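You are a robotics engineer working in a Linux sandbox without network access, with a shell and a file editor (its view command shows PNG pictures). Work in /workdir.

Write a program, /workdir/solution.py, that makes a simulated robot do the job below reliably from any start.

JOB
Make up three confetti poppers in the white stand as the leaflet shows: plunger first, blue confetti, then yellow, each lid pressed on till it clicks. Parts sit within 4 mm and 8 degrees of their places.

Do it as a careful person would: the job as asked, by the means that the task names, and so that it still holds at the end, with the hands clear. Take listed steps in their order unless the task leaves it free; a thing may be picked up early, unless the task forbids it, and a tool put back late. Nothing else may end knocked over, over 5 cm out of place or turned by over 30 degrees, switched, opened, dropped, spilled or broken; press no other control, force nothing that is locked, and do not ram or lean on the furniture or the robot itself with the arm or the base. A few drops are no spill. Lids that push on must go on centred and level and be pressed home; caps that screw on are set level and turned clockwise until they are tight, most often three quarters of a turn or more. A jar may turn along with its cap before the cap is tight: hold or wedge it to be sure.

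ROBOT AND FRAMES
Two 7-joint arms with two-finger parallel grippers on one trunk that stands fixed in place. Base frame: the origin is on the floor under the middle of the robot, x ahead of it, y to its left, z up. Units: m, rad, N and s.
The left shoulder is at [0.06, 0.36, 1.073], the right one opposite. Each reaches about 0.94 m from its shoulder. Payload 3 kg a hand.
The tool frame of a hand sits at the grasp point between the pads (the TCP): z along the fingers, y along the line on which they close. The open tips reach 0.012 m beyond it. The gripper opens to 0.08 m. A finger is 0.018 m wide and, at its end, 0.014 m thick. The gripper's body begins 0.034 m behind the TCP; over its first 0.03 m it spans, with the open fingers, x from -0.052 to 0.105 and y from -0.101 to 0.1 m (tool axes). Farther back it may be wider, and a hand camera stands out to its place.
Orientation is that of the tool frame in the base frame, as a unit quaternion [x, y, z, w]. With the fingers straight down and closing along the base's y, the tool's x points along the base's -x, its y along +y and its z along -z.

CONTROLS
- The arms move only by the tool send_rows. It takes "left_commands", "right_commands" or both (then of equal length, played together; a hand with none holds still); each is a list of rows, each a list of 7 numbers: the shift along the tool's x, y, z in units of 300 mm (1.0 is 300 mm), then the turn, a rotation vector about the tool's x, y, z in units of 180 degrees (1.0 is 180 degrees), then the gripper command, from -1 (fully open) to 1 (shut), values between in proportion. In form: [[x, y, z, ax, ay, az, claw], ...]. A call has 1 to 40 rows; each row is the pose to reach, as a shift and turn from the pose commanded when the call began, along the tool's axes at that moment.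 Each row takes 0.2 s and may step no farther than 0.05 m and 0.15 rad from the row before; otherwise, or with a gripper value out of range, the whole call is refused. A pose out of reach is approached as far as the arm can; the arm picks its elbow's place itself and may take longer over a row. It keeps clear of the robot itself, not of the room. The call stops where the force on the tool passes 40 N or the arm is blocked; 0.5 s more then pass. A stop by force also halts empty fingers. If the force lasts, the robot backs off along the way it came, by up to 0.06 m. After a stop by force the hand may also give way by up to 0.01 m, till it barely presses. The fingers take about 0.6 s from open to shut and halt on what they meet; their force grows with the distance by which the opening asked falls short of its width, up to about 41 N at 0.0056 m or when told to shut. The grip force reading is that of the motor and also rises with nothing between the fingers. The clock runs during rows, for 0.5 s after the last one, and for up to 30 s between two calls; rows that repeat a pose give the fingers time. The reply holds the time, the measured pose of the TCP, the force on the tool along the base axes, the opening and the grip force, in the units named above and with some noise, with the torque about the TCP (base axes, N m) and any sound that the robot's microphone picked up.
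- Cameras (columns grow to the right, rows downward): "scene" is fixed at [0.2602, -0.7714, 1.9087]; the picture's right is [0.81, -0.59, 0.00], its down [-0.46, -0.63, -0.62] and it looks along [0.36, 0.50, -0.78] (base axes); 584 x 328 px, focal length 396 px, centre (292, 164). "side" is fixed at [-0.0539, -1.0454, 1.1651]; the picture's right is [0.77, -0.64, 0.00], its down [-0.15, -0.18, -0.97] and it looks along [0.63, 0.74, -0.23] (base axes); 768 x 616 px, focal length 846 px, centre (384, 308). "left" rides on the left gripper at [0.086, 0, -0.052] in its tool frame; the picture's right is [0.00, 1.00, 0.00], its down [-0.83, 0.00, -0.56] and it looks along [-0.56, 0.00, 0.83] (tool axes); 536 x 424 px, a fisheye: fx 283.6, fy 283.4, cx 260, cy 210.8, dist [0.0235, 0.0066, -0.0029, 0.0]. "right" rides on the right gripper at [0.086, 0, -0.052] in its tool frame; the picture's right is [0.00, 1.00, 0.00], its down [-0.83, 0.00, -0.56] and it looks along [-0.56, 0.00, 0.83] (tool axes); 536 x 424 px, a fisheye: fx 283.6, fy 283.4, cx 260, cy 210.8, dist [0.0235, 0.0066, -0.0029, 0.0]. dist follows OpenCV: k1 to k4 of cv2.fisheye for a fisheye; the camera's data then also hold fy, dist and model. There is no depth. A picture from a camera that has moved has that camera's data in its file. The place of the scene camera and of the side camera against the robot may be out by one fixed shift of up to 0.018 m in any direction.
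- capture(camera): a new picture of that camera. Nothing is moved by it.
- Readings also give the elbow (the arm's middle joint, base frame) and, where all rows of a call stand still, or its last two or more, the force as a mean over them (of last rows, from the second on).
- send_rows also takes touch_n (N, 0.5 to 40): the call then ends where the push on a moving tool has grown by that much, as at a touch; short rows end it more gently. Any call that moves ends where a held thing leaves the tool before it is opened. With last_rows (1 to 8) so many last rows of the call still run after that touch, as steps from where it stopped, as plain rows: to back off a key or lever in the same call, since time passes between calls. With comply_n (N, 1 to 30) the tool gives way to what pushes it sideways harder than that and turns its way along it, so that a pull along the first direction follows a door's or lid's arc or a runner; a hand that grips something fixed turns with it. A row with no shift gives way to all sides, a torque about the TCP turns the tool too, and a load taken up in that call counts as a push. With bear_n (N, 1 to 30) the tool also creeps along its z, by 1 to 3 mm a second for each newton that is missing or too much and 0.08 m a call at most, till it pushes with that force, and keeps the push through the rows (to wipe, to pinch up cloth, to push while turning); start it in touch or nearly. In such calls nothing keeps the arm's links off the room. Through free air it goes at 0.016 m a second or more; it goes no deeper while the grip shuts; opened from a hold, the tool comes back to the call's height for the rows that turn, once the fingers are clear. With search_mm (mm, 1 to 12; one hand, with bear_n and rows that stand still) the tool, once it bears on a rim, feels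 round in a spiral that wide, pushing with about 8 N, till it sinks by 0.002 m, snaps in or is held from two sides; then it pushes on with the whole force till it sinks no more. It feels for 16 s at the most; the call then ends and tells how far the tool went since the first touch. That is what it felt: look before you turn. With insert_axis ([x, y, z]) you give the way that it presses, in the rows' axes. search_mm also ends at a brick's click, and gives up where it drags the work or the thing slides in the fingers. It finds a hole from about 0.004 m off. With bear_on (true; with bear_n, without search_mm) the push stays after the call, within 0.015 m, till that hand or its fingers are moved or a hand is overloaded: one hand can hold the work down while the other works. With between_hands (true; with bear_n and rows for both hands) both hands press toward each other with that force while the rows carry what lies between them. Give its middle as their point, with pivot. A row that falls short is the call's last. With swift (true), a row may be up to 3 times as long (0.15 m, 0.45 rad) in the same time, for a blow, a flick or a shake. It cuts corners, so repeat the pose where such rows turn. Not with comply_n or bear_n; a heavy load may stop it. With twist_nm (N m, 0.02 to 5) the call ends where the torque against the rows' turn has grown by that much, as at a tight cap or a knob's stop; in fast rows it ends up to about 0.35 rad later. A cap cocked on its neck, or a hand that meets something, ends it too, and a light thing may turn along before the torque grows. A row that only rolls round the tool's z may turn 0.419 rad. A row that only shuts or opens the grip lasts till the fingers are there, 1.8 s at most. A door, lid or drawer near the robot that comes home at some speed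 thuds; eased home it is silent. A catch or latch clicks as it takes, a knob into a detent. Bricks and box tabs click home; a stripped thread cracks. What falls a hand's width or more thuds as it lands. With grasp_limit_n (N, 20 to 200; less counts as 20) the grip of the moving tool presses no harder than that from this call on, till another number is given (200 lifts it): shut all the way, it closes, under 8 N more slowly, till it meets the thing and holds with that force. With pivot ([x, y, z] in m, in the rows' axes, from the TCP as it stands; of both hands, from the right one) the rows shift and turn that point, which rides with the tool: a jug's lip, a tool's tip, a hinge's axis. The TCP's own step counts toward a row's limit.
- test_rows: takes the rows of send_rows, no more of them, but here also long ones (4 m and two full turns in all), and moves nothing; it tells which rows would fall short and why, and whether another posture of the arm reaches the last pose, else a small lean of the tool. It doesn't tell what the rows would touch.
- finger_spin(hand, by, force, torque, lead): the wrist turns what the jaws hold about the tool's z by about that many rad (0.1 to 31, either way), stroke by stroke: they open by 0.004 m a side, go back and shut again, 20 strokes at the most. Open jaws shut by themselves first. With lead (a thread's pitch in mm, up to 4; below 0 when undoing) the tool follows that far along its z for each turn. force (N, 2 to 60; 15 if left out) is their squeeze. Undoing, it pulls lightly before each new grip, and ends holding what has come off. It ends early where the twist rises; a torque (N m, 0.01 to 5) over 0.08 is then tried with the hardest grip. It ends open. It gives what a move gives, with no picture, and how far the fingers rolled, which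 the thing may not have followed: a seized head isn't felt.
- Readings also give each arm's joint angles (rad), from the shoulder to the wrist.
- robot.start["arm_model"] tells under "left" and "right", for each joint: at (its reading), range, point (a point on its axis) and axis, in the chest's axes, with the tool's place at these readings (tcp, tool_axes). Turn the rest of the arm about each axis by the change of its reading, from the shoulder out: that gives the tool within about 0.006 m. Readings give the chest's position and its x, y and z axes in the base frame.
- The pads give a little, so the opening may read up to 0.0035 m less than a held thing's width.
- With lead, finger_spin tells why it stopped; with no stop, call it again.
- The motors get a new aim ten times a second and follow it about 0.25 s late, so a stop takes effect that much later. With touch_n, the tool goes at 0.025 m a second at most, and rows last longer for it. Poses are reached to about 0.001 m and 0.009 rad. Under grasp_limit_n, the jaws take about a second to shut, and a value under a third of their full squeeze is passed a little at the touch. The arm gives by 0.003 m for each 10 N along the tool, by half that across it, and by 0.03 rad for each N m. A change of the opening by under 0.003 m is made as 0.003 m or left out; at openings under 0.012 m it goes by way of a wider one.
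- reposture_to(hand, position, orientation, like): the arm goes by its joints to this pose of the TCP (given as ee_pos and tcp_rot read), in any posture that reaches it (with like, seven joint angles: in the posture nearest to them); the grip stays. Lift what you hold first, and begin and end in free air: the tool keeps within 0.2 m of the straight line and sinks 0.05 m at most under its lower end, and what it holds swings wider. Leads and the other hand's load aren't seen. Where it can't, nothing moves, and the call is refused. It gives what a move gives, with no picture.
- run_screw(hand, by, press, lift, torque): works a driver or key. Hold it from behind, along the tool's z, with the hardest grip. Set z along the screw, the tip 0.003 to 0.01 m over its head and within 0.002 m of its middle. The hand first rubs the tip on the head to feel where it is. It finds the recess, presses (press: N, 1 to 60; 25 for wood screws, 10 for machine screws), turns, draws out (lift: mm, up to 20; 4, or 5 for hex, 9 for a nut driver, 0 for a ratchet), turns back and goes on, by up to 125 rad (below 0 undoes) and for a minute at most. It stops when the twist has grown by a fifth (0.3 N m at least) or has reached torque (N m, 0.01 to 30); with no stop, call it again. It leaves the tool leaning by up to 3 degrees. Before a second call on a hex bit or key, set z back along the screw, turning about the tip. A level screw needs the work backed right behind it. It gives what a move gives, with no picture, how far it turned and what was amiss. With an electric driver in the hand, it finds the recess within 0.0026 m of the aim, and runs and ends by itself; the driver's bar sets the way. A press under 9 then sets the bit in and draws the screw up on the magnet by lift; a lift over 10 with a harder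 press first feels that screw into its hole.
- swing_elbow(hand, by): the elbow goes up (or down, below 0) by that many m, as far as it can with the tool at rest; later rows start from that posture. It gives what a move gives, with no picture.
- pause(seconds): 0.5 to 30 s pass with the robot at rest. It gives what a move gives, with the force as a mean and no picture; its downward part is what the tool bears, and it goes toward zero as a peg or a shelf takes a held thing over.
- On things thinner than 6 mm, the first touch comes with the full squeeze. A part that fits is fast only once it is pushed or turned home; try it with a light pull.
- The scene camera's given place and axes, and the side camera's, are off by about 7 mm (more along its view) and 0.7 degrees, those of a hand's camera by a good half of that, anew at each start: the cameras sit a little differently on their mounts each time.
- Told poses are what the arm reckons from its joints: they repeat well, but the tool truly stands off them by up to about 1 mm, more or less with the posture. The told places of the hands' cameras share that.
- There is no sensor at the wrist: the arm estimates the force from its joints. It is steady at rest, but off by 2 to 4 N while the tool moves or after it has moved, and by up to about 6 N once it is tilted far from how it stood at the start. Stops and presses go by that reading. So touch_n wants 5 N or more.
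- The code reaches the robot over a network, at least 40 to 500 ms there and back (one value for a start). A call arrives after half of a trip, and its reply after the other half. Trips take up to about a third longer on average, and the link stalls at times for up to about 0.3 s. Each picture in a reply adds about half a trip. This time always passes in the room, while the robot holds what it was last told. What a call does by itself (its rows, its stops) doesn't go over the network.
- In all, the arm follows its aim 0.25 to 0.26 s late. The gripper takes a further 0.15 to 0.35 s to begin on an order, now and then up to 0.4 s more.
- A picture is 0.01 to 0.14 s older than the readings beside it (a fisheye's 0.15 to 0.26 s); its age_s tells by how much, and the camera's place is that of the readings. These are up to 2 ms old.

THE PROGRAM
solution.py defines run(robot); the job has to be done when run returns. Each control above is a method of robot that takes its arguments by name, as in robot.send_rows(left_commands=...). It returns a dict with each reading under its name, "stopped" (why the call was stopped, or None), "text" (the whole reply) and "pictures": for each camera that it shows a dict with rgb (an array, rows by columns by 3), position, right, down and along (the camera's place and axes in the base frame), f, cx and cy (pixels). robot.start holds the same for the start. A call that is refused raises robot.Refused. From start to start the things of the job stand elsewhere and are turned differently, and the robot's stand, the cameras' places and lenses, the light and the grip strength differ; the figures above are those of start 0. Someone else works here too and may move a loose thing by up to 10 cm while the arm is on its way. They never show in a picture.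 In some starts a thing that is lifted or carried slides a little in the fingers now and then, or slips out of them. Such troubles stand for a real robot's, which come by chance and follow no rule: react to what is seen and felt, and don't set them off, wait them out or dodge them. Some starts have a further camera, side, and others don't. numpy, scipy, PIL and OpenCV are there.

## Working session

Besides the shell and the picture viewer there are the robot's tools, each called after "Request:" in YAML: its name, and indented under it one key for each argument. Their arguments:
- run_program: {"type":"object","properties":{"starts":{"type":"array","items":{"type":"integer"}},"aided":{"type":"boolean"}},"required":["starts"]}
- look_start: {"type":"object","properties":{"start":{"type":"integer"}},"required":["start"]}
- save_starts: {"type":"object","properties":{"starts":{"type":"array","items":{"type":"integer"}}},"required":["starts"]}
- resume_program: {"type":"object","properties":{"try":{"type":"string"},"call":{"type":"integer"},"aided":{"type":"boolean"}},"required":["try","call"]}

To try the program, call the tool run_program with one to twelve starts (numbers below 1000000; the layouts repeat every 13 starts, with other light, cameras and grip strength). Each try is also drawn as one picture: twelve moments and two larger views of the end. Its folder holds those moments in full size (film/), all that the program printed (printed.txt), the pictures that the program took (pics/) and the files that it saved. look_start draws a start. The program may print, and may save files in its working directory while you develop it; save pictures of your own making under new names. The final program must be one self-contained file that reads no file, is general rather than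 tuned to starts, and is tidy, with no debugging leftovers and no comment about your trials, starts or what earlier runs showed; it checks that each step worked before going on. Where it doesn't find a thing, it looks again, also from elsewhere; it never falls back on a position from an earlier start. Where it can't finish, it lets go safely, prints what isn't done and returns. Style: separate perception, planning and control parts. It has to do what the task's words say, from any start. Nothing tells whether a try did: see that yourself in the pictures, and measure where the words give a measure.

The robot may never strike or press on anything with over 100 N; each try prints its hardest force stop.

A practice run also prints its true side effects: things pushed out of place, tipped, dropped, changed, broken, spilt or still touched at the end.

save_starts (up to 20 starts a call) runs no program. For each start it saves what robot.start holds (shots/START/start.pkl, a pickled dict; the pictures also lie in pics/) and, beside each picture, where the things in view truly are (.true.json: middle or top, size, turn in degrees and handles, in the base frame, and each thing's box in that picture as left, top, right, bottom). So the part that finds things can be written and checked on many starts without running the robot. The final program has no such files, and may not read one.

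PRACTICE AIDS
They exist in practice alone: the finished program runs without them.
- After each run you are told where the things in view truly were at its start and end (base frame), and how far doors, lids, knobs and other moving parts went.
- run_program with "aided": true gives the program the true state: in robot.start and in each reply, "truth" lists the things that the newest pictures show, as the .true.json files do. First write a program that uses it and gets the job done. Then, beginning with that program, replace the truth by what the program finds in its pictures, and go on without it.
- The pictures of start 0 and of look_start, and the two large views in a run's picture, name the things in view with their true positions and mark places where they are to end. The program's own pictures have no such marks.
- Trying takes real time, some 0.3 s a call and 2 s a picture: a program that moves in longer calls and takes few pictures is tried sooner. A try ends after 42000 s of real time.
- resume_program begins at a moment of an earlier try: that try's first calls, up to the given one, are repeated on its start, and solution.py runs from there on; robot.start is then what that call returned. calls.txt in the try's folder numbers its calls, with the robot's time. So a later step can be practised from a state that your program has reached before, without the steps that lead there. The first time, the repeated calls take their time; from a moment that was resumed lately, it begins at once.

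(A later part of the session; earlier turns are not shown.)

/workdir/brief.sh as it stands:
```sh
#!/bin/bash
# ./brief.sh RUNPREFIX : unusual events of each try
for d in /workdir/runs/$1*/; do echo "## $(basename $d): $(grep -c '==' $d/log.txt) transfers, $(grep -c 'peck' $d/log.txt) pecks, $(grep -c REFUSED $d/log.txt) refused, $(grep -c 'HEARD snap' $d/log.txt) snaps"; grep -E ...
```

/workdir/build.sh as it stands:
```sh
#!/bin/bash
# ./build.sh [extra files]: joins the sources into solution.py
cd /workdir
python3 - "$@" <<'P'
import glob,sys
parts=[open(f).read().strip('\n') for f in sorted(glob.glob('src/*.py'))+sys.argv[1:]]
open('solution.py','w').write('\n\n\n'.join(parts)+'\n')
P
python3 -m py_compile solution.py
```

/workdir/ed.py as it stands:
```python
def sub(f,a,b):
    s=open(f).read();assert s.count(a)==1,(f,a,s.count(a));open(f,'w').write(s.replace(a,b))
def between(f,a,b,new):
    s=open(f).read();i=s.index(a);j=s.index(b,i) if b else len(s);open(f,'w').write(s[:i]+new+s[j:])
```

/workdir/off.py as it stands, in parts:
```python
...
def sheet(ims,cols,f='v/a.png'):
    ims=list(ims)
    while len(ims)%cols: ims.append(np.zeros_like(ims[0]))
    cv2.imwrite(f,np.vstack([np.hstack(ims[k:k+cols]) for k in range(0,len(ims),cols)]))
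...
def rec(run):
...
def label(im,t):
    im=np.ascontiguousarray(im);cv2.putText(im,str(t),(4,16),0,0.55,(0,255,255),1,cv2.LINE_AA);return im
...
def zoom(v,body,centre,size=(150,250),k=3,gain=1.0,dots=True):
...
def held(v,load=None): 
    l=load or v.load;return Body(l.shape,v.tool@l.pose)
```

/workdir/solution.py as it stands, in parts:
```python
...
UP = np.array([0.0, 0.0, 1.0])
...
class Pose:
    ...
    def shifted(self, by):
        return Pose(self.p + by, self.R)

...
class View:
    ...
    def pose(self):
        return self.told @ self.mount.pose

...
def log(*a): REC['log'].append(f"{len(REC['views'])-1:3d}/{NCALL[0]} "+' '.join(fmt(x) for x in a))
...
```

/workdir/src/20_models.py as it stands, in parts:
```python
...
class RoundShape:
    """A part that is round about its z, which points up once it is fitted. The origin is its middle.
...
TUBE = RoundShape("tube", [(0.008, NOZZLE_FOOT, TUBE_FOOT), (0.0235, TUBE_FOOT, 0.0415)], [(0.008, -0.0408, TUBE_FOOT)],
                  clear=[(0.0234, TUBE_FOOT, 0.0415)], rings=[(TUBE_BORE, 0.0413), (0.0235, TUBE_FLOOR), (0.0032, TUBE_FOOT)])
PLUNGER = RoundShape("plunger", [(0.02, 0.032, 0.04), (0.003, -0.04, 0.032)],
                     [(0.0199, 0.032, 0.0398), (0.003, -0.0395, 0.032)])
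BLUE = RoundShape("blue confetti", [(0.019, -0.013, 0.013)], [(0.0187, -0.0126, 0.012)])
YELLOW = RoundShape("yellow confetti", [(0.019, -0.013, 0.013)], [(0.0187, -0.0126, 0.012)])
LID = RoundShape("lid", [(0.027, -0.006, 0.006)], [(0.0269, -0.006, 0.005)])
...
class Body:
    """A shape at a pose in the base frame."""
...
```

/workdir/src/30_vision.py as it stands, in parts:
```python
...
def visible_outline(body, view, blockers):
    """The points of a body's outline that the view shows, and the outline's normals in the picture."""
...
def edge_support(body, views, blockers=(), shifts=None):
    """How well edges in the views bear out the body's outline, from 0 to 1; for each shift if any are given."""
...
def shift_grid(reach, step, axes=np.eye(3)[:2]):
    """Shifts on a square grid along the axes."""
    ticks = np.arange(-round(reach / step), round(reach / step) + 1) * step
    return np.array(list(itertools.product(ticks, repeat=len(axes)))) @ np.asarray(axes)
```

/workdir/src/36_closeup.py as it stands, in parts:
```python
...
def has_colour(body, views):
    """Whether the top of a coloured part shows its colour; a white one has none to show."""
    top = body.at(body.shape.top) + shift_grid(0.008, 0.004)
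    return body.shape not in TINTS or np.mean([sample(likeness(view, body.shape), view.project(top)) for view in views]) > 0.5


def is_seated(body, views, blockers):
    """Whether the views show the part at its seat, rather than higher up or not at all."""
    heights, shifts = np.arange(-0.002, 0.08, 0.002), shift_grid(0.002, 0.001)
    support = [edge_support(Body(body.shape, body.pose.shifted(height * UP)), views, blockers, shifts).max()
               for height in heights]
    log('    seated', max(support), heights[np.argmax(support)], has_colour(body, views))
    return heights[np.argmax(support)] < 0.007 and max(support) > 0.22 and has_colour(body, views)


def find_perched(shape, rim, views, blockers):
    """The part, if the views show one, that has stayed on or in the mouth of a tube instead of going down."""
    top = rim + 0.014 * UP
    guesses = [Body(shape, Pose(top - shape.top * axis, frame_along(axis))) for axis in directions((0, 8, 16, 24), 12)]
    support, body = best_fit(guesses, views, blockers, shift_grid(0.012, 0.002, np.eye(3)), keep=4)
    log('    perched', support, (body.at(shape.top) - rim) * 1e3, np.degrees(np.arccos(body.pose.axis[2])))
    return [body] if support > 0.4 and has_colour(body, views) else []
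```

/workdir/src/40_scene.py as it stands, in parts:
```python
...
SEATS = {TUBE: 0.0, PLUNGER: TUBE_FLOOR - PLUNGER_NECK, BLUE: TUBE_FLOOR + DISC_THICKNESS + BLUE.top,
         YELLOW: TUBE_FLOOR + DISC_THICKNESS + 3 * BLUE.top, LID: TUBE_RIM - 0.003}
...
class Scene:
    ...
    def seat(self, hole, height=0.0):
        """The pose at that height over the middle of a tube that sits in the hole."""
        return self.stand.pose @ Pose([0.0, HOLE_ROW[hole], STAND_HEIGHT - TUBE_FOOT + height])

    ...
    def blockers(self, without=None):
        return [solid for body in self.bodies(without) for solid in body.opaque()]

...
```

Request:
run_program:
  starts: [23,24,25,32,33,26]

```text
start 23: the program ran to its end; ended at 2142 s after 1287 calls; force stops 0; side effects: none; picture: runs/012_start23/film.png
truly, at the start (base frame, m): popper tube middle [0.756, 0.39, 0.772], turned 81.0 degrees; popper plunger middle [0.626, 0.377, 0.761], turned 170.0 degrees; blue confetti stack middle [0.85, -0.18, 0.762], turned -90.0 degrees; yellow confetti stack middle [0.85, -0.265, 0.762], turned -90.0 degrees; popper tube middle [0.765, 0.469, 0.781], turned -3.0 degrees; popper plunger middle [0.739, 0.278, 0.761], turned 169.0 degrees; blue confetti stack middle [0.598, -0.401, 0.762], turned 14.0 degrees; yellow confetti stack middle [0.765, -0.18, 0.762], turned -90.0 degrees; popper tube middle [0.631, -0.018, 0.79], turned -141.0 degrees; popper plunger middle [0.611, 0.24, 0.759], turned 126.0 degrees; blue confetti stack middle [0.765, -0.265, 0.762], turned -90.0 degrees; yellow confetti stack middle [0.84, -0.371, 0.762], turned 174.0 degrees; popper lid middle [0.675, -0.18, 0.755], turned -90.0 degrees; popper lid middle [0.675, -0.265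, 0.755], turned -90.0 degrees; popper lid middle [0.694, -0.39, 0.755], turned 64.0 degrees; popper kit board middle [0.75, 0.02, 0.764], turned -90.0 degrees
truly, at the end (base frame, m): popper tube middle [0.8, 0.105, 0.859], turned -65.0 degrees; popper plunger middle [0.801, -0.066, 0.805], turned 169.0 degrees; blue confetti stack middle [0.85, -0.18, 0.762], turned -90.0 degrees; yellow confetti stack middle [0.85, -0.265, 0.762], turned -90.0 degrees; popper tube middle [0.801, 0.021, 0.859], turned -12.0 degrees; popper plunger middle [0.8, 0.021, 0.805], turned 170.0 degrees; blue confetti stack middle [0.801, 0.02, 0.858], turned 64.0 degrees; yellow confetti stack middle [0.801, 0.021, 0.884], turned -71.0 degrees; popper tube middle [0.801, -0.065, 0.859], turned 178.0 degrees; popper plunger middle [0.569, 0.033, 0.785], turned -114.0 degrees; blue confetti stack middle [0.801, -0.065, 0.858], turned -94.0 degrees; yellow confetti stack middle [0.799, -0.066, 0.884], turned 172.0 degrees; popper lid middle [0.675, -0.18, 0.755], turned -90.0 degrees; popper lid middle [0.801, -0.065, 0.897], turned -84.0 degrees; popper lid middle [0.801, 0.021, 0.897], turned 143.0 degrees
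plunger for popper 2: it left the fingers; looking again
plunger for popper 3: none lies where it can be gripped; looking again
plunger for popper 3: none lies where it can be gripped; looking again
plunger for popper 3: none lies where it can be gripped; looking again
plunger for popper 3: none lies where it can be gripped; looking again
plunger for popper 3: none lies where it can be gripped; looking again
plunger for popper 3: none lies where it can be gripped; looking again
plunger for popper 3: none lies where it can be gripped; looking again
plunger for popper 3: none lies where it can be gripped; looking again
plunger for popper 3: none lies where it can be gripped; looking again
plunger for popper 3: none lies where it can be gripped; looking again
blue confetti for popper 1: something is in the way of the right hand; looking again
Popper 1 is made up and its lid has clicked.
Popper 2 is made up and its lid has clicked.
Not done: popper 3 lacks its plunger, blue confetti, yellow confetti, lid

start 24: the program ran to its end; ended at 1106 s after 807 calls; force stops 0; side effects: none; picture: runs/012_start24/film.png
truly, at the start (base frame, m): popper tube middle [0.631, 0.47, 0.781], turned -4.0 degrees; popper plunger middle [0.832, 0.474, 0.756], turned -42.0 degrees; blue confetti stack middle [0.85, -0.18, 0.762], turned -90.0 degrees; yellow confetti stack middle [0.85, -0.265, 0.762], turned -90.0 degrees; popper tube middle [0.726, 0.462, 0.781], turned 16.0 degrees; popper plunger middle [0.734, 0.252, 0.761], turned -11.0 degrees; blue confetti stack middle [0.778, -0.393, 0.762], turned -165.0 degrees; yellow confetti stack middle [0.765, -0.18, 0.762], turned -90.0 degrees; popper tube middle [0.613, 0.154, 0.79], turned -144.0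 degrees; popper plunger middle [0.594, 0.24, 0.756], turned -67.0 degrees; blue confetti stack middle [0.765, -0.265, 0.762], turned -90.0 degrees; yellow confetti stack middle [0.858, -0.393, 0.762], turned -116.0 degrees; popper lid middle [0.675, -0.18, 0.755], turned -90.0 degrees; popper lid middle [0.675, -0.265, 0.755], turned -90.0 degrees; popper lid middle [0.675, -0.35, 0.755], turned -90.0 degrees; popper kit board middle [0.75, 0.02, 0.764], turned -90.0 degrees
truly, at the end (base frame, m): popper tube middle [0.801, -0.064, 0.859], turned -15.0 degrees; popper plunger middle [0.801, 0.021, 0.805], turned 142.0 degrees; blue confetti stack middle [0.8, -0.065, 0.858], turned -125.0 degrees; yellow confetti stack middle [0.799, 0.022, 0.884], turned -40.0 degrees; popper tube middle [0.8, 0.105, 0.859], turned -85.0 degrees; popper plunger middle [0.799, 0.105, 0.805], turned -17.0 degrees; blue confetti stack middle [0.8, 0.107, 0.858], turned -144.0 degrees; yellow confetti stack middle [0.8, 0.105, 0.884], turned -71.0 degrees; popper tube middle [0.8, 0.021, 0.859], turned -174.0 degrees; popper plunger middle [0.802, -0.065, 0.805], turned 34.0 degrees; blue confetti stack middle [0.8, 0.02, 0.858], turned -70.0 degrees; yellow confetti stack middle [0.8, -0.065, 0.884], turned -85.0 degrees; popper lid middle [0.801, -0.064, 0.897], turned -46.0 degrees; popper lid middle [0.8, 0.021, 0.897], turned -135.0 degrees; popper lid middle [0.8, 0.105, 0.897], turned -134.0 degrees
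plunger for popper 2: it is no longer where it was seen; looking again
Popper 1 is made up and its lid has clicked.
Popper 2 is made up and its lid has clicked.
Popper 3 is made up and its lid has clicked.

start 25: the program ran to its end; ended at 1418 s after 907 calls; force stops 0; side effects: none; picture: runs/012_start25/film.png
truly, at the start (base frame, m): popper tube middle [0.756, 0.331, 0.772], turned 97.0 degrees; popper plunger middle [0.629, 0.38, 0.761], turned 113.0 degrees; blue confetti stack middle [0.85, -0.23, 0.762], turned -90.0 degrees; yellow confetti stack middle [0.85, -0.315, 0.762], turned -90.0 degrees; popper tube middle [0.845, 0.255, 0.793], turned -90.0 degrees; popper plunger middle [0.748, 0.232, 0.761], turned -155.0 degrees; blue confetti stack middle [0.765, -0.4, 0.762], turned -90.0 degrees; yellow confetti stack middle [0.765, -0.23, 0.762], turned -90.0 degrees; popper tube middle [0.653, -0.034, 0.79], turned -11.0 degrees; popper plunger middle [0.632, 0.172, 0.761], turned 157.0 degrees; blue confetti stack middle [0.765, -0.315, 0.762], turned -90.0 degrees; yellow confetti stack middle [0.822, -0.452, 0.762], turned -13.0 degrees; popper lid middle [0.675, -0.23, 0.755], turned -90.0 degrees; popper lid middle [0.675, -0.315, 0.755], turned -90.0 degrees; popper lid middle [0.675, -0.4, 0.755], turned -90.0 degrees; popper kit board middle [0.75, -0.03, 0.764], turned -90.0 degrees
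truly, at the end (base frame, m): popper tube middle [0.8, 0.056, 0.859], turned -72.0 degrees; popper plunger middle [0.8, -0.114, 0.805], turned -149.0 degrees; blue confetti stack middle [0.799, -0.116, 0.858], turned -129.0 degrees; yellow confetti stack middle [0.799, -0.116, 0.884], turned -60.0 degrees; popper tube middle [0.801, -0.03, 0.859], turned 170.0 degrees; popper plunger middle [0.8, 0.057, 0.805], turned 20.0 degrees; blue confetti stack middle [0.8, 0.055, 0.858], turned -1.0 degrees; yellow confetti stack middle [0.801, -0.031, 0.884], turned -100.0 degrees; popper tube middle [0.8, -0.115, 0.859], turned 114.0 degrees; popper plunger middle [0.8, -0.029, 0.805], turned 115.0 degrees; blue confetti stack middle [0.801, -0.031, 0.858], turned -109.0 degrees; yellow confetti stack middle [0.799, 0.055, 0.884], turned 27.0 degrees; popper lid middle [0.8, -0.115, 0.897], turned -60.0 degrees; popper lid middle [0.801, -0.03, 0.897], turned -139.0 degrees; popper lid middle [0.8, 0.056, 0.897], turned -139.0 degrees
tube for popper 1: it is no longer where it was seen; looking again
Popper 1 is made up and its lid has clicked.
Popper 2 is made up and its lid has clicked.
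Popper 3 is made up and its lid has clicked.

start 32: the program ran to its end; ended at 1366 s after 979 calls; force stops 0; side effects: none; picture: runs/012_start32/film.png
truly, at the start (base frame, m): popper tube middle [0.794, 0.46, 0.79], turned 46.0 degrees; popper plunger middle [0.673, 0.552, 0.752], turned 59.0 degrees; blue confetti stack middle [0.605, -0.335, 0.762], turned 134.0 degrees; yellow confetti stack middle [0.908, -0.359, 0.762], turned 135.0 degrees; popper tube middle [0.626, 0.435, 0.79], turned 128.0 degrees; popper plunger middle [0.72, 0.335, 0.761], turned 16.0 degrees; blue confetti stack middle [0.737, -0.357, 0.762], turned -167.0 degrees; yellow confetti stack middle [0.765, -0.13, 0.762], turned -90.0 degrees; popper tube middle [0.702, 0.188, 0.79], turned 144.0 degrees; popper plunger middle [0.602, 0.277, 0.757], turned 127.0 degrees; blue confetti stack middle [0.765, -0.215, 0.762], turned -90.0 degrees; yellow confetti stack middle [0.821, -0.32, 0.762], turned 6.0 degrees; popper lid middle [0.675, -0.13, 0.755], turned -90.0 degrees; popper lid middle [0.675, -0.215, 0.755], turned -90.0 degrees; popper lid middle [0.675, -0.3, 0.755], turned -90.0 degrees; popper kit board middle [0.75, 0.07, 0.764], turned -90.0 degrees
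truly, at the end (base frame, m): popper tube middle [0.801, 0.071, 0.859], turned -54.0 degrees; popper plunger middle [0.8, -0.015, 0.805], turned 53.0 degrees; blue confetti stack middle [0.798, 0.156, 0.858], turned 143.0 degrees; yellow confetti stack middle [0.8, -0.015, 0.884], turned -145.0 degrees; popper tube middle [0.8, 0.155, 0.859], turned 27.0 degrees; popper plunger middle [0.8, 0.155, 0.805], turned 77.0 degrees; blue confetti stack middle [0.802, 0.071, 0.858], turned -128.0 degrees; yellow confetti stack middle [0.8, 0.07, 0.884], turned -80.0 degrees; popper tube middle [0.801, -0.015, 0.859], turned 144.0 degrees; popper plunger middle [0.801, 0.071, 0.804], turned 137.0 degrees; blue confetti stack middle [0.803, -0.015, 0.858], turned -92.0 degrees; yellow confetti stack middle [0.799, 0.157, 0.884], turned 87.0 degrees; popper lid middle [0.8, 0.155, 0.897], turned 8.0 degrees; popper lid middle [0.801, -0.015, 0.897], turned -80.0 degrees; popper lid middle [0.801, 0.071, 0.897], turned -130.0 degrees
tube for popper 1: it is no longer where it was seen; looking again
yellow confetti for popper 1: the right arm has no clear way; looking again
yellow confetti for popper 1: the right arm has no clear way; looking again
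Popper 1 is made up and its lid has clicked.
Popper 2 is made up and its lid has clicked.
Popper 3 is made up and its lid has clicked.

start 33: the program ran to its end; ended at 1355 s after 891 calls; force stops 0; side effects: none; picture: runs/012_start33/film.png
truly, at the start (base frame, m): popper tube middle [0.849, 0.508, 0.781], turned -77.0 degrees; popper plunger middle [0.809, 0.393, 0.768], turned -23.0 degrees; blue confetti stack middle [0.85, -0.13, 0.762], turned -90.0 degrees; yellow confetti stack middle [0.908, -0.357, 0.762], turned -171.0 degrees; popper tube middle [0.783, 0.469, 0.79], turned -2.0 degrees; popper plunger middle [0.663, 0.345, 0.779], turned 66.0 degrees; blue confetti stack middle [0.765, -0.3, 0.762], turned -90.0 degrees; yellow confetti stack middle [0.798, -0.357, 0.762], turned -27.0 degrees; popper tube middle [0.764, 0.254, 0.79], turned -175.0 degrees; popper plunger middle [0.663, 0.283, 0.779], turned 84.0 degrees; blue confetti stack middle [0.765, -0.215, 0.762], turned -90.0 degrees; yellow confetti stack middle [0.85, -0.3, 0.762], turned -90.0 degrees; popper lid middle [0.675, -0.13, 0.755], turned -90.0 degrees; popper lid middle [0.675, -0.215, 0.755], turned -90.0 degrees; popper lid middle [0.662, -0.332, 0.755], turned -26.0 degrees; popper kit board middle [0.75, 0.07, 0.764], turned -90.0 degrees
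truly, at the end (base frame, m): popper tube middle [0.801, 0.156, 0.859], turned -177.0 degrees; popper plunger middle [0.8, 0.157, 0.805], turned 48.0 degrees; blue confetti stack middle [0.8, -0.015, 0.858], turned -126.0 degrees; yellow confetti stack middle [0.801, -0.015, 0.884], turned 75.0 degrees; popper tube middle [0.801, -0.015, 0.859], turned -47.0 degrees; popper plunger middle [0.802, 0.071, 0.804], turned 94.0 degrees; blue confetti stack middle [0.801, 0.072, 0.858], turned -11.0 degrees; yellow confetti stack middle [0.801, 0.155, 0.884], turned -18.0 degrees; popper tube middle [0.801, 0.071, 0.859], turned -165.0 degrees; popper plunger middle [0.801, -0.014, 0.805], turned 84.0 degrees; blue confetti stack middle [0.8, 0.154, 0.858], turned -4.0 degrees; yellow confetti stack middle [0.803, 0.071, 0.884], turned -30.0 degrees; popper lid middle [0.801, 0.156, 0.897], turned -56.0 degrees; popper lid middle [0.801, -0.015, 0.897], turned -76.0 degrees; popper lid middle [0.801, 0.071, 0.897], turned -48.0 degrees
yellow confetti for popper 1: the right arm has no clear way; looking again
yellow confetti for popper 1: it left the fingers; looking again
Popper 1 is made up and its lid has clicked.
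Popper 2 is made up and its lid has clicked.
Popper 3 is made up and its lid has clicked.

start 26: the program ran to its end; ended at 1479 s after 976 calls; force stops 0; side effects: none; picture: runs/012_start26/film.png
truly, at the start (base frame, m): popper tube middle [0.832, 0.462, 0.763], turned -180.0 degrees; popper plunger middle [0.673, 0.422, 0.752], turned 111.0 degrees; blue confetti stack middle [0.85, -0.23, 0.762], turned -90.0 degrees; yellow confetti stack middle [0.85, -0.315, 0.762], turned -90.0 degrees; popper tube middle [0.765, 0.411, 0.781], turned 74.0 degrees; popper plunger middle [0.734, 0.323, 0.761], turned 162.0 degrees; blue confetti stack middle [0.725, -0.442, 0.762], turned -131.0 degrees; yellow confetti stack middle [0.765, -0.23, 0.762], turned -90.0 degrees; popper tube middle [0.905, 0.131, 0.79], turned -55.0 degrees; popper plunger middle [0.815, 0.175, 0.769], turned 83.0 degrees; blue confetti stack middle [0.81, -0.467, 0.76], turned 46.0 degrees; yellow confetti stack middle [0.885, -0.426, 0.762], turned 154.0 degrees; popper lid middle [0.675, -0.23, 0.755], turned -90.0 degrees; popper lid middle [0.675, -0.315, 0.755], turned -90.0 degrees; popper lid middle [0.593, -0.445, 0.753], turned -129.0 degrees; popper kit board middle [0.75, -0.03, 0.764], turned -90.0 degrees
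truly, at the end (base frame, m): popper tube middle [0.801, 0.055, 0.859], turned 64.0 degrees; popper plunger middle [0.801, -0.115, 0.805], turned 83.0 degrees; blue confetti stack middle [0.801, -0.115, 0.858], turned -123.0 degrees; yellow confetti stack middle [0.802, -0.028, 0.884], turned -70.0 degrees; popper tube middle [0.801, -0.115, 0.859], turned 93.0 degrees; popper plunger middle [0.801, 0.056, 0.805], turned 6.0 degrees; blue confetti stack middle [0.803, 0.055, 0.858], turned -55.0 degrees; yellow confetti stack middle [0.803, 0.055, 0.884], turned -70.0 degrees; popper tube middle [0.801, -0.029, 0.859], turned -104.0 degrees; popper plunger middle [0.801, -0.029, 0.805], turned -177.0 degrees; blue confetti stack middle [0.801, -0.03, 0.858], turned 108.0 degrees; yellow confetti stack middle [0.801, -0.114, 0.884], turned 173.0 degrees; popper lid middle [0.801, -0.115, 0.897], turned -60.0 degrees; popper lid middle [0.801, -0.029, 0.897], turned -136.0 degrees; popper lid middle [0.801, 0.055, 0.897], turned 30.0 degrees
plunger for popper 1: it doesn't sit in its place; looking again
plunger for popper 2: it left the fingers; looking again
Popper 1 is made up and its lid has clicked.
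Popper 2 is made up and its lid has clicked.
Popper 3 is made up and its lid has clicked.
```

```bash
cd /workdir && cp solution.py v/sol_012.py; ./brief.sh 012 | grep -v "^   1[0-9]/.* found\|^   2[01]/.* found" | uniq -f1 | awk '!(/none lies/ && n++>0)' | cut -c1-130
```

```text
## 012_start23: 26 transfers, 17 pecks, 0 refused, 2 snaps
58/340 plunger 1 l p180:
   (6 more pecks)
   60/358 HEARD thud
   60/358 FAILED it left the fingers
   71/404 found plunger ['[-184.1 14.0 33.9]155']
80/478 plunger 2 None :
   80/478 FAILED none lies where it can be gripped
91/524 plunger 2 None :
102/571 plunger 2 None :
113/618 plunger 2 None :
124/665 plunger 2 None :
135/712 plunger 2 None :
146/759 plunger 2 None :
157/806 plunger 2 None :
168/853 plunger 2 None :
179/900 plunger 2 None :
196/986 blue 0 r p20:
   201/1024 FAILED something is in the way of the right hand
236/1241 lid 0 r p20:
   242/1287 END [5, 5, 1] {0, 1}
## 012_start24: 17 transfers, 15 pecks, 0 refused, 3 snaps
44/248 plunger 1 l p180:
   45/255 FAILED it is no longer where it was seen
   56/298 found plunger ['[90.9 531.2 2.2]77']
83/490 blue 0 r p20:
   87/522 SLID 0.71 [-1.3 1.4 5.4] [0.1 1.0 0.0]
120/750 lid 0 r p20:
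   126/807 END [5, 5, 5] {0, 1, 2}
## 012_start25: 19 transfers, 15 pecks, 0 refused, 3 snaps
21/89 tube 0 r p-30:
   23/99 FAILED it is no longer where it was seen
   34/146 found tube ['[-117.2 51.7 23.7]90']
34/146 tube 0 r p-45:
   38/174 SLID 0.45 [1.6 -1.8 1.6] [0.3 -0.1 -0.3]
128/849 lid 0 r p20:
   134/907 END [5, 5, 5] {0, 1, 2}
## 012_start26: 19 transfers, 16 pecks, 0 refused, 3 snaps
39/213 plunger 0 l p-50:
   47/264 FAILED it doesn't sit in its place
   58/308 found plunger []
67/361 plunger 1 l p180:
   69/380 HEARD thud
   69/380 FAILED it left the fingers
   80/425 found plunger ['[-47.7 45.8 11.8]77']
146/916 lid 0 r p20:
   152/976 END [5, 5, 5] {0, 1, 2}
## 012_start32: 21 transfers, 15 pecks, 0 refused, 3 snaps
19/83 tube 0 l p-30:
   21/94 FAILED it is no longer where it was seen
   32/141 found tube ['[-105.9 357.4 23.9]90']
107/659 yellow 0 r p50:
   107/660 FAILED the right arm has no clear way
118/706 yellow 0 r p-20:
   118/707 FAILED the right arm has no clear way
147/921 lid 0 r p20:
   153/979 END [5, 5, 5] {0, 1, 2}
## 012_start33: 18 transfers, 15 pecks, 0 refused, 3 snaps
88/560 yellow 0 r p50:
   88/561 FAILED the right arm has no clear way
99/608 yellow 0 r p60:
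   101/624 FAILED it left the fingers
   112/672 found yellow ['[-9.0 -349.2 19.0]89']
112/672 yellow 0 r p50:
   116/697 SLID 0.74 [-0.1 0.2 -1.7] [0.0 5.8 0.0]
125/779 lid 1 r p30:
   129/810 SLID 0.71 [-1.5 -0.3 3.1] [-0.1 0.1 -0.0]
132/845 lid 0 r p20:
   138/891 END [5, 5, 5] {0, 1, 2}
```

```bash
cd /workdir && d=runs/012_start23; awk -F/ '$1>=46 && $1<=60' $d/log.txt | grep -v "stand\|  fit" | cut -c1-120; echo; awk -F/ '$1>=196 && $1<=202' $d/log.txt | cut -c1-140
```

```text
 46/274   seen 0.73 [0.9 -0.1 -0.0] 2.03
 46/277   gripped 0.0385 0.0400
 47/287   load  0.53 [-0.6 -0.3 1.1] [-0.1 -0.1 0.1]
 47/287     tube 0.37 [1.3 -0.1 -0.7]
 48/290   load  0.44 [-0.1 -0.8 0.9] [-0.0 0.0 0.0]
 48/290     tube 0.44 [1.9 0.3 -1.3]
 49/293   load  0.42 [0.3 -0.8 0.5] [-0.0 0.1 0.0]
 49/293     tube 0.47 [1.8 0.1 -1.3]
 49/295   peck (0, 0) [0.6 0.3 3.5] 7.00
 50/298   load  0.43 [-0.5 -0.7 1.2] [-0.0 -0.1 0.0]
 50/298     tube 0.44 [1.9 0.2 -1.4]
 50/300   peck (-1, 0) [0.2 0.4 3.2] 7.00
 51/303   load  0.36 [-0.2 -0.4 0.7] [-0.1 0.1 0.1]
 51/303     tube 0.44 [1.9 0.4 -1.2]
 51/305   peck (1, 0) [0.6 -0.0 3.5] 7.00
 52/308   load  0.41 [0.1 -0.5 1.1] [-0.0 0.1 0.0]
 52/308     tube 0.41 [2.2 0.4 -1.4]
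 52/310   peck (0, -1) [-0.5 -1.0 2.8] 7.00
 53/313   load  0.41 [-0.7 -0.4 1.2] [-0.1 -0.2 0.1]
 53/313     tube 0.45 [2.0 0.3 -1.4]
 53/315   peck (0, 1) [0.7 0.3 3.1] 7.00
 54/318   load  0.35 [0.5 -0.4 0.0] [-0.0 0.3 0.0]
 54/318     tube 0.41 [2.3 0.4 -1.3]
 54/320   peck (-1, -1) [0.4 -0.3 3.4] 7.00
 55/323   load  0.43 [-0.6 -0.5 1.3] [-0.1 -0.1 0.1]
 55/323     tube 0.45 [2.0 0.5 -1.5]
 55/325   peck (-1, 1) [0.6 -0.4 2.6] 7.00
 56/334     seated 0.18 0.0660 True
 57/337     seated 0.21 0.0660 True
 58/340     seated 0.23 -0.0020 True
 58/340 == plunger 1 l w8 p180 -73/53>95/24 c0.6+0.5 False
 59/346   seen 0.66 [0.8 -2.3 0.8] 3.44
 60/350   seen 0.61 [0.7 -2.4 0.8] 3.44
 60/353   gripped 0.0086 0.0080
 60/358    STOP the held thing left the tool
 60/358    HEARD thud
 60/358   TROUBLE it left the fingers
 60/358   FAILED it left the fingers

196/986     seated 0.71 0.0000 True
196/986 == blue confetti 0 r w38 p20 21/21>30/20 c0.7+0.6 True
197/991   seen 0.66 [0.8 0.3 1.1] 1.54
198/995   seen 0.59 [1.0 0.2 1.1] 1.54
198/998   gripped 0.0378 0.0380
199/1006     fit 0.52[0.0 0.1] 0.51[-0.6 0.4] 0.62[-2.0 1.0] 3.05
199/1006   load  0.52 [0.0 0.1 0.1] [-0.1 -0.1 -0.0]
199/1006     stand 0.73 [0.3 0.2 0.5]
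199/1006     tube 0.43 [0.8 -0.6 -0.1]
200/1009     fit 0.51[0.3 0.3] 0.50[-0.2 0.6] 0.58[0.3 0.5] -3.14
200/1009   load  0.51 [0.3 0.4 0.3] [-0.0 -0.1 -0.0]
200/1009     stand 0.73 [0.3 -0.0 0.5]
200/1009     tube 0.44 [1.0 -0.9 0.2]
200/1010    STOP touch
200/1011    STOP touch
200/1011   TROUBLE something is in the way of the right hand
201/1018     fit 0.54[0.2 -0.0] 0.53[-0.5 0.4] 0.62[-1.4 0.4] 3.44
201/1020    STOP touch
201/1020   set down [0.0 -0.7 1.6] [1.5 -0.3 1.8]
201/1024   FAILED something is in the way of the right hand
```

```bash
cd /workdir && d=runs/012_start26; awk -F/ '$1>=39 && $1<=47' $d/log.txt | cut -c1-130; echo; awk -F/ '$1>=58 && $1<=69' $d/log.txt | grep -v "stand\|  fit" | cut -c1-130
```

```text
 39/213     seated 0.39 0.0000 True
 39/213 == plunger 0 l w40 p-50 -165/29>-180/50 c0.8+0.9 True
 40/218   seen 0.67 [0.3 0.1 -0.1] 0.59
 41/222   seen 0.69 [-0.3 -0.1 -0.1] 0.61
 41/225   gripped 0.0387 0.0400
 42/240     fit 0.34[-0.7 0.5] 0.40[-2.6 9.7] 0.47[-0.4 6.9] -5.51
 42/240   load  0.34 [-0.7 0.1 0.5] [-0.0 -0.2 0.0]
 42/240     stand 0.40 [-0.1 -0.2 -0.0]
 42/240     tube 0.17 [0.4 0.0 0.3]
 43/243     fit 0.39[-0.6 0.7] 0.39[-0.8 0.9] 0.50[-1.4 -0.1] 3.07
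 43/243   load  0.39 [-0.6 0.1 0.7] [-0.0 -0.2 0.0]
 43/243     stand 0.43 [0.8 -0.3 -0.2]
 43/243     tube 0.48 [-0.5 0.1 0.4]
 44/246     fit 0.37[-0.7 0.4] 0.36[6.0 8.4] 0.44[-12.9 6.9] -5.70
 44/246   load  0.37 [-0.7 0.4 0.4] [-0.0 -0.2 0.0]
 44/246     stand 0.43 [0.6 -0.1 0.1]
 44/246     tube 0.47 [-1.3 0.3 1.3]
 44/248   peck (0, 0) [-0.2 0.1 1.4] 7.00
 45/256     seated 0.37 0.0680 True
 46/260     seated 0.34 0.0720 True
 47/264     seated 0.30 0.0720 True
 47/264     perched 0.48 [13.4 -2.4 11.2] 9.47
 47/264   TROUBLE it doesn't sit in its place
 47/264   FAILED it doesn't sit in its place

 58/308   again ['bl66', 'bl73', 'bl69', 'ye80', 'ye75', 'ye71', 'li87', 'li87', 'li76', 'pl64', 'pl67', 'pl49']
 58/308   found plunger []
 58/308   found plunger []
 59/316     seated 0.35 0.0680 True
 60/320     seated 0.32 0.0720 True
 61/324     seated 0.31 0.0720 True
 61/324     perched 0.53 [13.2 -1.6 11.6] 9.36
 61/324 == plunger 0 r w40 p-40 -145/35>-120/40 c0.6+0.5 True
 62/330   seen 0.67 [-0.8 -0.4 -1.7] 0.20
 63/334   seen 0.61 [-0.7 -0.3 -1.9] 0.15
 63/337   gripped 0.0387 0.0400
 64/344   load  0.60 [-0.2 0.8 -1.0] [0.3 0.3 -0.3]
 64/344     tube 0.37 [-2.7 -0.6 -0.5]
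 65/347   load  0.49 [-0.5 1.1 -0.7] [0.2 0.3 -0.2]
 65/347     tube 0.44 [-2.3 0.1 -0.6]
 66/350   load  0.41 [-0.3 1.2 -0.1] [0.1 -0.0 -0.1]
 66/350     tube 0.42 [-2.2 0.1 -0.8]
 66/352   peck (0, 0) [-0.2 0.4 -0.0] 7.00
 67/361     seated 0.32 -0.0020 True
 67/361 == plunger 1 l w8 p180 43/27>-82/33 c1.1+0.6 False
 68/367   seen 0.69 [-0.0 -0.5 -0.3] 0.14
 69/371   seen 0.66 [-0.0 -0.3 0.2] 0.78
 69/374   gripped 0.0084 0.0080
 69/380    STOP the held thing left the tool
 69/380    HEARD thud
 69/380   TROUBLE it left the fingers
 69/380   FAILED it left the fingers
```

```bash
cd /workdir && for d in runs/011*/ runs/012*/; do awk -v d=$(basename $d | cut -c10-11) '/==/{s=$3;h=$4" "$5} s=="plunger" && / stand /{st=$3" "$4" "$5" "$6} s=="plunger" && / tube /{t=$3" "$4" "$5" "$6} s=="plunger" && /peck \(0, 0/{printf "%s %s st %s tu %s short %s | ",d,h,st,t,$7} s=="plunger" && /seated/{printf "%s@%d ",$3,$4*1000} /==/&&n{print ""} {n=(s=="plunger")} ' $d/log.txt; done | grep -v "^$" | tr -d '[]' | cut -c1-130
```

```text
17 0 l st 0.45 0.5 0.5 0.1 tu 0.36 0.5 0.0 0.4 short -0.2 | 0.43@-2 
17 1 l st 0.57 0.6 0.4 -0.1 tu 0.47 0.3 -0.4 -0.1 short 0.1 | 0.45@-2 
17 2 l st 0.49 1.0 -0.2 -0.6 tu 0.43 1.2 -0.9 0.2 short 0.1 | 0.49@2 
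18 0 l st 0.41 0.4 0.2 0.0 tu 0.43 0.0 -0.3 0.3 short -0.2 | 0.30@0 
18 1 l st 0.43 -0.5 0.3 0.2 tu 0.46 0.5 0.6 0.2 short -0.4 | 0.41@0 
18 2 l st 0.46 0.4 -0.3 -0.4 tu 0.45 0.2 -0.8 0.1 short 0.4 | 0.30@2 
19 0 l st 0.37 0.1 -0.2 0.1 tu 0.32 0.7 -0.7 0.8 short -0.0 | 0.40@2 
19 1 l st 0.53 0.1 0.0 0.2 tu 0.35 0.8 -0.3 0.5 short 5.2 | 0.41@2 
19 2 l st 0.55 -0.0 -0.4 -0.3 tu 0.45 0.1 -0.5 0.3 short 0.7 | 0.42@2 
20 0 l st 0.42 0.9 0.2 -0.5 tu 0.44 0.9 0.3 0.3 short 0.5 | 0.38@2 
20 1 l st 0.50 -0.2 0.2 0.5 tu 0.45 0.4 0.4 0.6 short -1.0 | 0.40@2 
20 2 l st 0.47 0.1 0.1 -0.3 tu 0.45 0.6 -0.5 0.0 short 1.0 | 0.30@68 0.36@68 0.33@68 0.37@68 0.39@68 0.39@68 0.37@68 0.39@68 0.37@
21 0 l st 0.52 1.9 -0.4 0.7 tu 0.37 2.1 -0.3 1.5 short 0.2 | 0.44@4 
21 1 l st 0.54 2.2 0.1 0.6 tu 0.42 2.0 -0.3 1.4 short 0.8 | 0.47@4 
21 2 l st 0.55 1.3 -0.4 1.1 tu 0.48 1.9 0.0 1.6 short -0.2 | 0.45@4 
22 0 l st 0.41 0.9 0.2 -0.5 tu 0.37 1.5 0.5 0.2 short 0.1 | 0.40@2 
22 1 l st 0.38 1.7 -0.3 -0.4 tu 0.30 1.6 0.2 -0.4 short -0.4 | 0.40@0 
22 2 l st 0.49 0.2 -0.2 0.4 tu 0.41 1.4 -0.5 0.4 short 5.6 | 0.33@2 
23 0 r st 0.48 1.6 1.2 -1.2 tu 0.47 1.8 0.1 -1.3 short 3.5 | 0.18@66 0.21@66 0.23@-2 
23 1 r st 0.48 1.8 1.2 -1.6 tu 0.42 1.3 0.4 -1.1 short 0.4 | 0.48@0 
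24 0 l st 0.49 1.1 -0.1 -0.2 tu 0.41 1.4 -0.2 0.4 short 0.0 | 0.30@2 
24 1 l st 0.57 0.3 -0.1 0.1 tu 0.49 0.1 -0.3 0.7 short 0.2 | 0.37@2 
24 2 l st 0.53 0.6 -0.4 0.2 tu 0.46 1.1 -0.4 0.9 short -0.1 | 0.44@-2 
25 0 r st 0.47 0.7 -0.5 -0.8 tu 0.48 1.0 -0.6 -0.4 short -0.0 | 0.35@2 
25 1 l st 0.60 0.8 0.1 -0.4 tu 0.49 0.4 -0.5 0.1 short 0.4 | 0.42@2 
25 2 l st 0.54 0.1 0.1 -0.1 tu 0.49 0.4 -0.0 0.2 short -0.3 | 0.42@2 
26 0 l st 0.43 0.6 -0.1 0.1 tu 0.47 -1.3 0.3 1.3 short 1.4 | 0.37@68 0.34@72 0.30@72 0.35@68 0.32@72 0.31@72 
26 0 r st 0.45 -1.6 0.2 -0.5 tu 0.42 -2.2 0.1 -0.8 short -0.0 | 0.32@-2 
26 1 r st 0.44 0.6 0.8 -0.7 tu 0.47 0.4 -0.3 0.0 short 0.4 | 0.38@-2 
26 2 l st 0.43 -1.0 -1.0 -0.4 tu 0.35 1.4 -1.2 1.1 short 0.0 | 0.46@2 
32 0 l st 0.54 1.2 0.2 -0.6 tu 0.41 0.0 -0.1 0.2 short 0.1 | 0.42@0 
32 1 l st 0.61 0.1 0.0 0.2 tu 0.52 0.4 0.5 0.2 short 0.0 | 0.41@-2 
32 2 l st 0.49 1.0 -0.2 -0.6 tu 0.44 1.0 0.1 0.4 short 0.5 | 0.44@0 
33 0 l st 0.45 0.4 -0.4 -0.3 tu 0.49 0.7 0.4 0.1 short 0.4 | 0.38@2 
33 1 l st 0.57 -0.2 0.2 -0.2 tu 0.50 0.4 -0.0 0.3 short -0.5 | 0.39@0 
33 2 l st 0.53 -0.4 -0.2 0.2 tu 0.51 -0.2 0.3 0.5 short 0.3 | 0.47@0 
```

```bash
cd /workdir && export OMP_NUM_THREADS=1 && cat > t_x.py <<'E'
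from off import *
ims=[]
R=rec('012_start23')
for k in (47,49,55,56,57,58):
    v=R[k];sc=v.scene
    c=sc.seat(0,0.02).p
    ims.append(label(zoom(v,([held(v)] if v.load else [])+[Body(TUBE,sc.seat(0))],c,(200,280),2,dots=k==49),k))
sheet(ims,3)
E
python3 t_x.py
```

```text
(no output)
```

View /workdir/v/a.png

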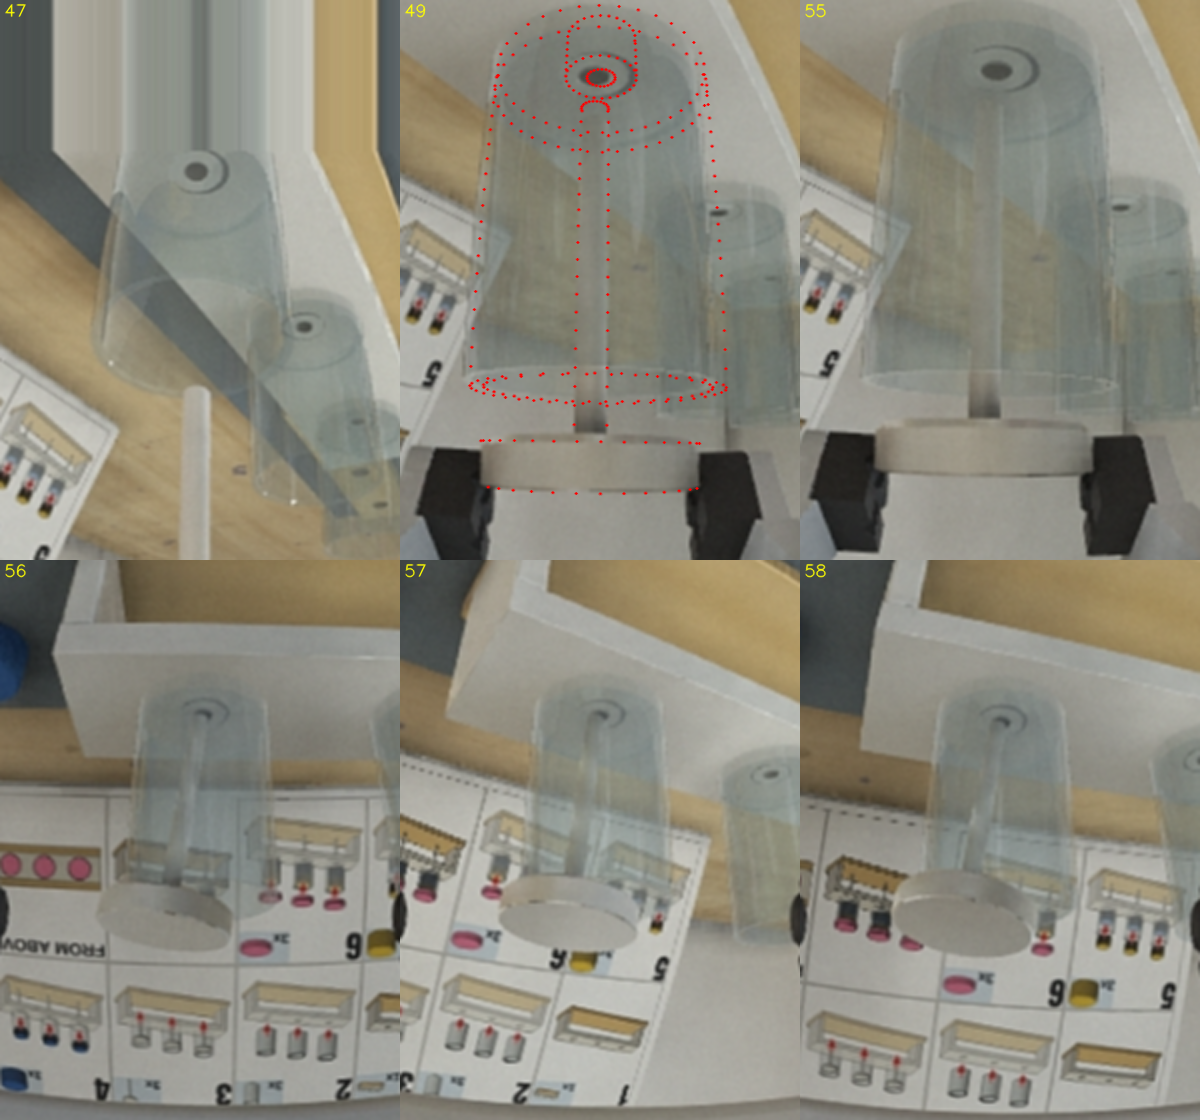

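```bash
cd /workdir && export OMP_NUM_THREADS=1 && cat > seatset.py <<'E'
from off import *
import os
def seat_views(runs):
    "(run,k,shape,hole,R) for every seat check that follows a transfer"
    for d in runs:
        run=os.path.basename(d);R=rec(run);cur=None
        for l in R.log:
            w=l.split()
            if '==' in w: cur=(w[2],int([x for x in w[3:5] if x.isdigit()][0]))
            if 'FAILED' in w: cur=None
            if 'seated' in w and cur: yield run,int(l.split('/')[0]),cur[0],cur[1],R
E
cat > t_x.py <<'E'
from seatset import *
STEM=RoundShape("stem",[(0.003,-0.04,0.01)],[(0.003,-0.0395,0.0)]);DISC=RoundShape("d",[(0.02,0.032,0.04)],[(0.0199,0.032,0.0398)])
res={};ims=[]
for run,k,s,h,R in seat_views(sorted(glob.glob('runs/01[12]*'))):
    if s not in('tube','plunger'): continue
    v=R[k];sc=v.scene;sc.poppers[h]=[TUBE];P=sc.seat(h,SEATS[PLUNGER]);g=shift_grid(0.002,0.0005)
    lab='empty' if s=='tube' else 'perched' if (run[-2:],k) in (('20',62),('20',63),('23',56),('23',57),('23',58),('26',45),('26',46),('26',47)) else 'seated'
    a=[edge_support(Body(S,P),[v],sc.blockers(),g).max() for S in (STEM,DISC)]
    n=len(visible_outline(Body(STEM,P),v,sc.blockers())[0])
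    res.setdefault(lab,[]).append(a+[n])
    if lab=='seated' and len(ims)<10 and k%3==0: ims.append(label(zoom(v,[],sc.seat(h,-0.03).p,(130,260),2,dots=False),f'{run[-2:]} {k} {a[0]:.2f} {a[1]:.2f}'))
for l,r in res.items():
    r=np.array(r);print(l,len(r),'stem',np.percentile(r[:,0],[0,10,50,90,100]).round(2),'disc',np.percentile(r[:,1],[0,10,50,90,100]).round(2),'n',r[:,2].min(),np.median(r[:,2]))
sheet(ims,5)
E
python3 t_x.py
```

```text
empty 36 stem [-0.11 -0.09 -0.05 -0.02  0.01] disc [0.13 0.14 0.19 0.22 0.3 ] n 26.0 26.0
seated 33 stem [0.18 0.25 0.36 0.42 0.45] disc [0.24 0.27 0.34 0.4  0.44] n 26.0 26.0
perched 8 stem [-0.06 -0.05 -0.03 -0.02 -0.01] disc [0.1  0.14 0.21 0.27 0.27] n 21.0 23.0
```

View /workdir/v/a.png

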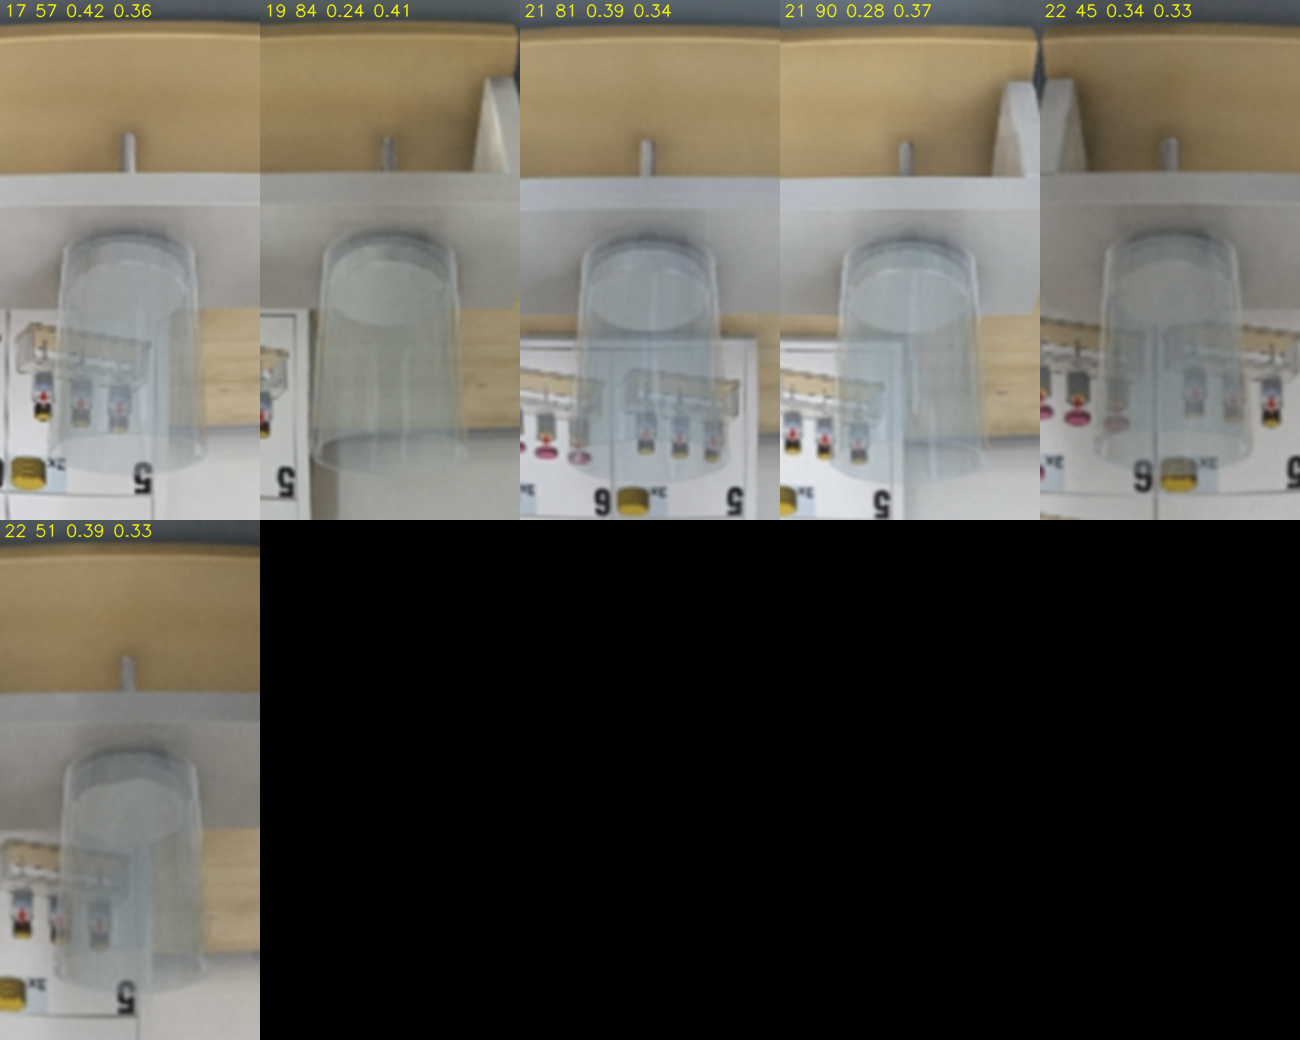

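```bash
cd /workdir && export OMP_NUM_THREADS=1 && python3 - <<'E'
from ed import *
sub('src/20_models.py','''BLUE = RoundShape("blue''','''STEM = RoundShape("plunger's stem", [(0.003, -0.04, 0.0)], [(0.003, -0.0395, 0.0)])
BLUE = RoundShape("blue''')
between('src/36_closeup.py','def is_seated','def find_perched','''def is_seated(body, views, blockers):
    """Whether the views show the part at its seat, rather than higher up or not at all."""
    heights, shifts = np.arange(-0.002, 0.04, 0.002), shift_grid(0.002, 0.001)
    if body.shape is PLUNGER:  # its disc is faint in the tube, but its stem hangs in plain sight under the stand
        log('    seated', edge_support(Body(STEM, body.pose), views, blockers, shifts).max())
        return edge_support(Body(STEM, body.pose), views, blockers, shifts).max() > 0.1
    support = [edge_support(Body(body.shape, body.pose.shifted(height * UP)), views, blockers, shifts).max()
               for height in heights]
    log('    seated', max(support), heights[np.argmax(support)], has_colour(body, views))
    return heights[np.argmax(support)] < 0.007 and max(support) > 0.25 and has_colour(body, views)


''')
E
./build.sh; cat > t_x.py <<'E'
from seatset import *
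import solution
L=[];solution.log=lambda *a:L.append(a[1:])
res={}
for run,k,s,h,R in seat_views(sorted(glob.glob('runs/01[12]*'))):
    v=R[k];sc=v.scene;S=SH[s];r=is_seated(Body(S,sc.seat(h,SEATS[S])),[v],sc.blockers());res.setdefault(s,[]).append(L[-1][:2] if s!='plunger' else (L[-1][0],0))
    if not r: print('not',run,k,s,np.round(L[-1],3))
    if s=='tube' and h<2 and not sc.poppers[h+1]:
        is_seated(Body(S,sc.seat(h+1)),[v],sc.blockers());res.setdefault('notube',[]).append(L[-1][:2])
    N={'blue':YELLOW,'yellow':LID}.get(s)
    if N and is_seated(Body(N,sc.seat(h,SEATS[N])),[v],sc.blockers()): print('FALSE',run,k,N.name)
for l,r in res.items():
    r=np.array(r);print(l,len(r),np.percentile(r[:,0],[0,10,50,90,100]).round(2),np.percentile(r[:,1]*1e3,[0,10,50,90,100]).round(0))
E
python3 t_x.py
```

```text
not 011_start20 62 plunger [-0.01]
not 011_start20 63 plunger [-0.026]
not 012_start23 56 plunger [-0.047]
not 012_start23 57 plunger [-0.02]
not 012_start23 58 plunger [-0.022]
not 012_start26 45 plunger [-0.033]
not 012_start26 46 plunger [-0.061]
not 012_start26 47 plunger [-0.055]
tube 36 [0.26 0.33 0.37 0.44 0.47] [0. 0. 0. 0. 2.]
notube 24 [0.14 0.14 0.17 0.19 0.23] [ 0.  0.  0.  2. 36.]
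plunger 41 [-0.06 -0.03  0.34  0.42  0.44] [0. 0. 0. 0. 0.]
blue 32 [0.6  0.69 0.71 0.72 0.72] [0. 0. 2. 4. 6.]
yellow 32 [0.58 0.67 0.69 0.71 0.73] [0. 0. 0. 2. 4.]
lid 32 [0.62 0.63 0.68 0.69 0.71] [0. 0. 0. 0. 0.]
```

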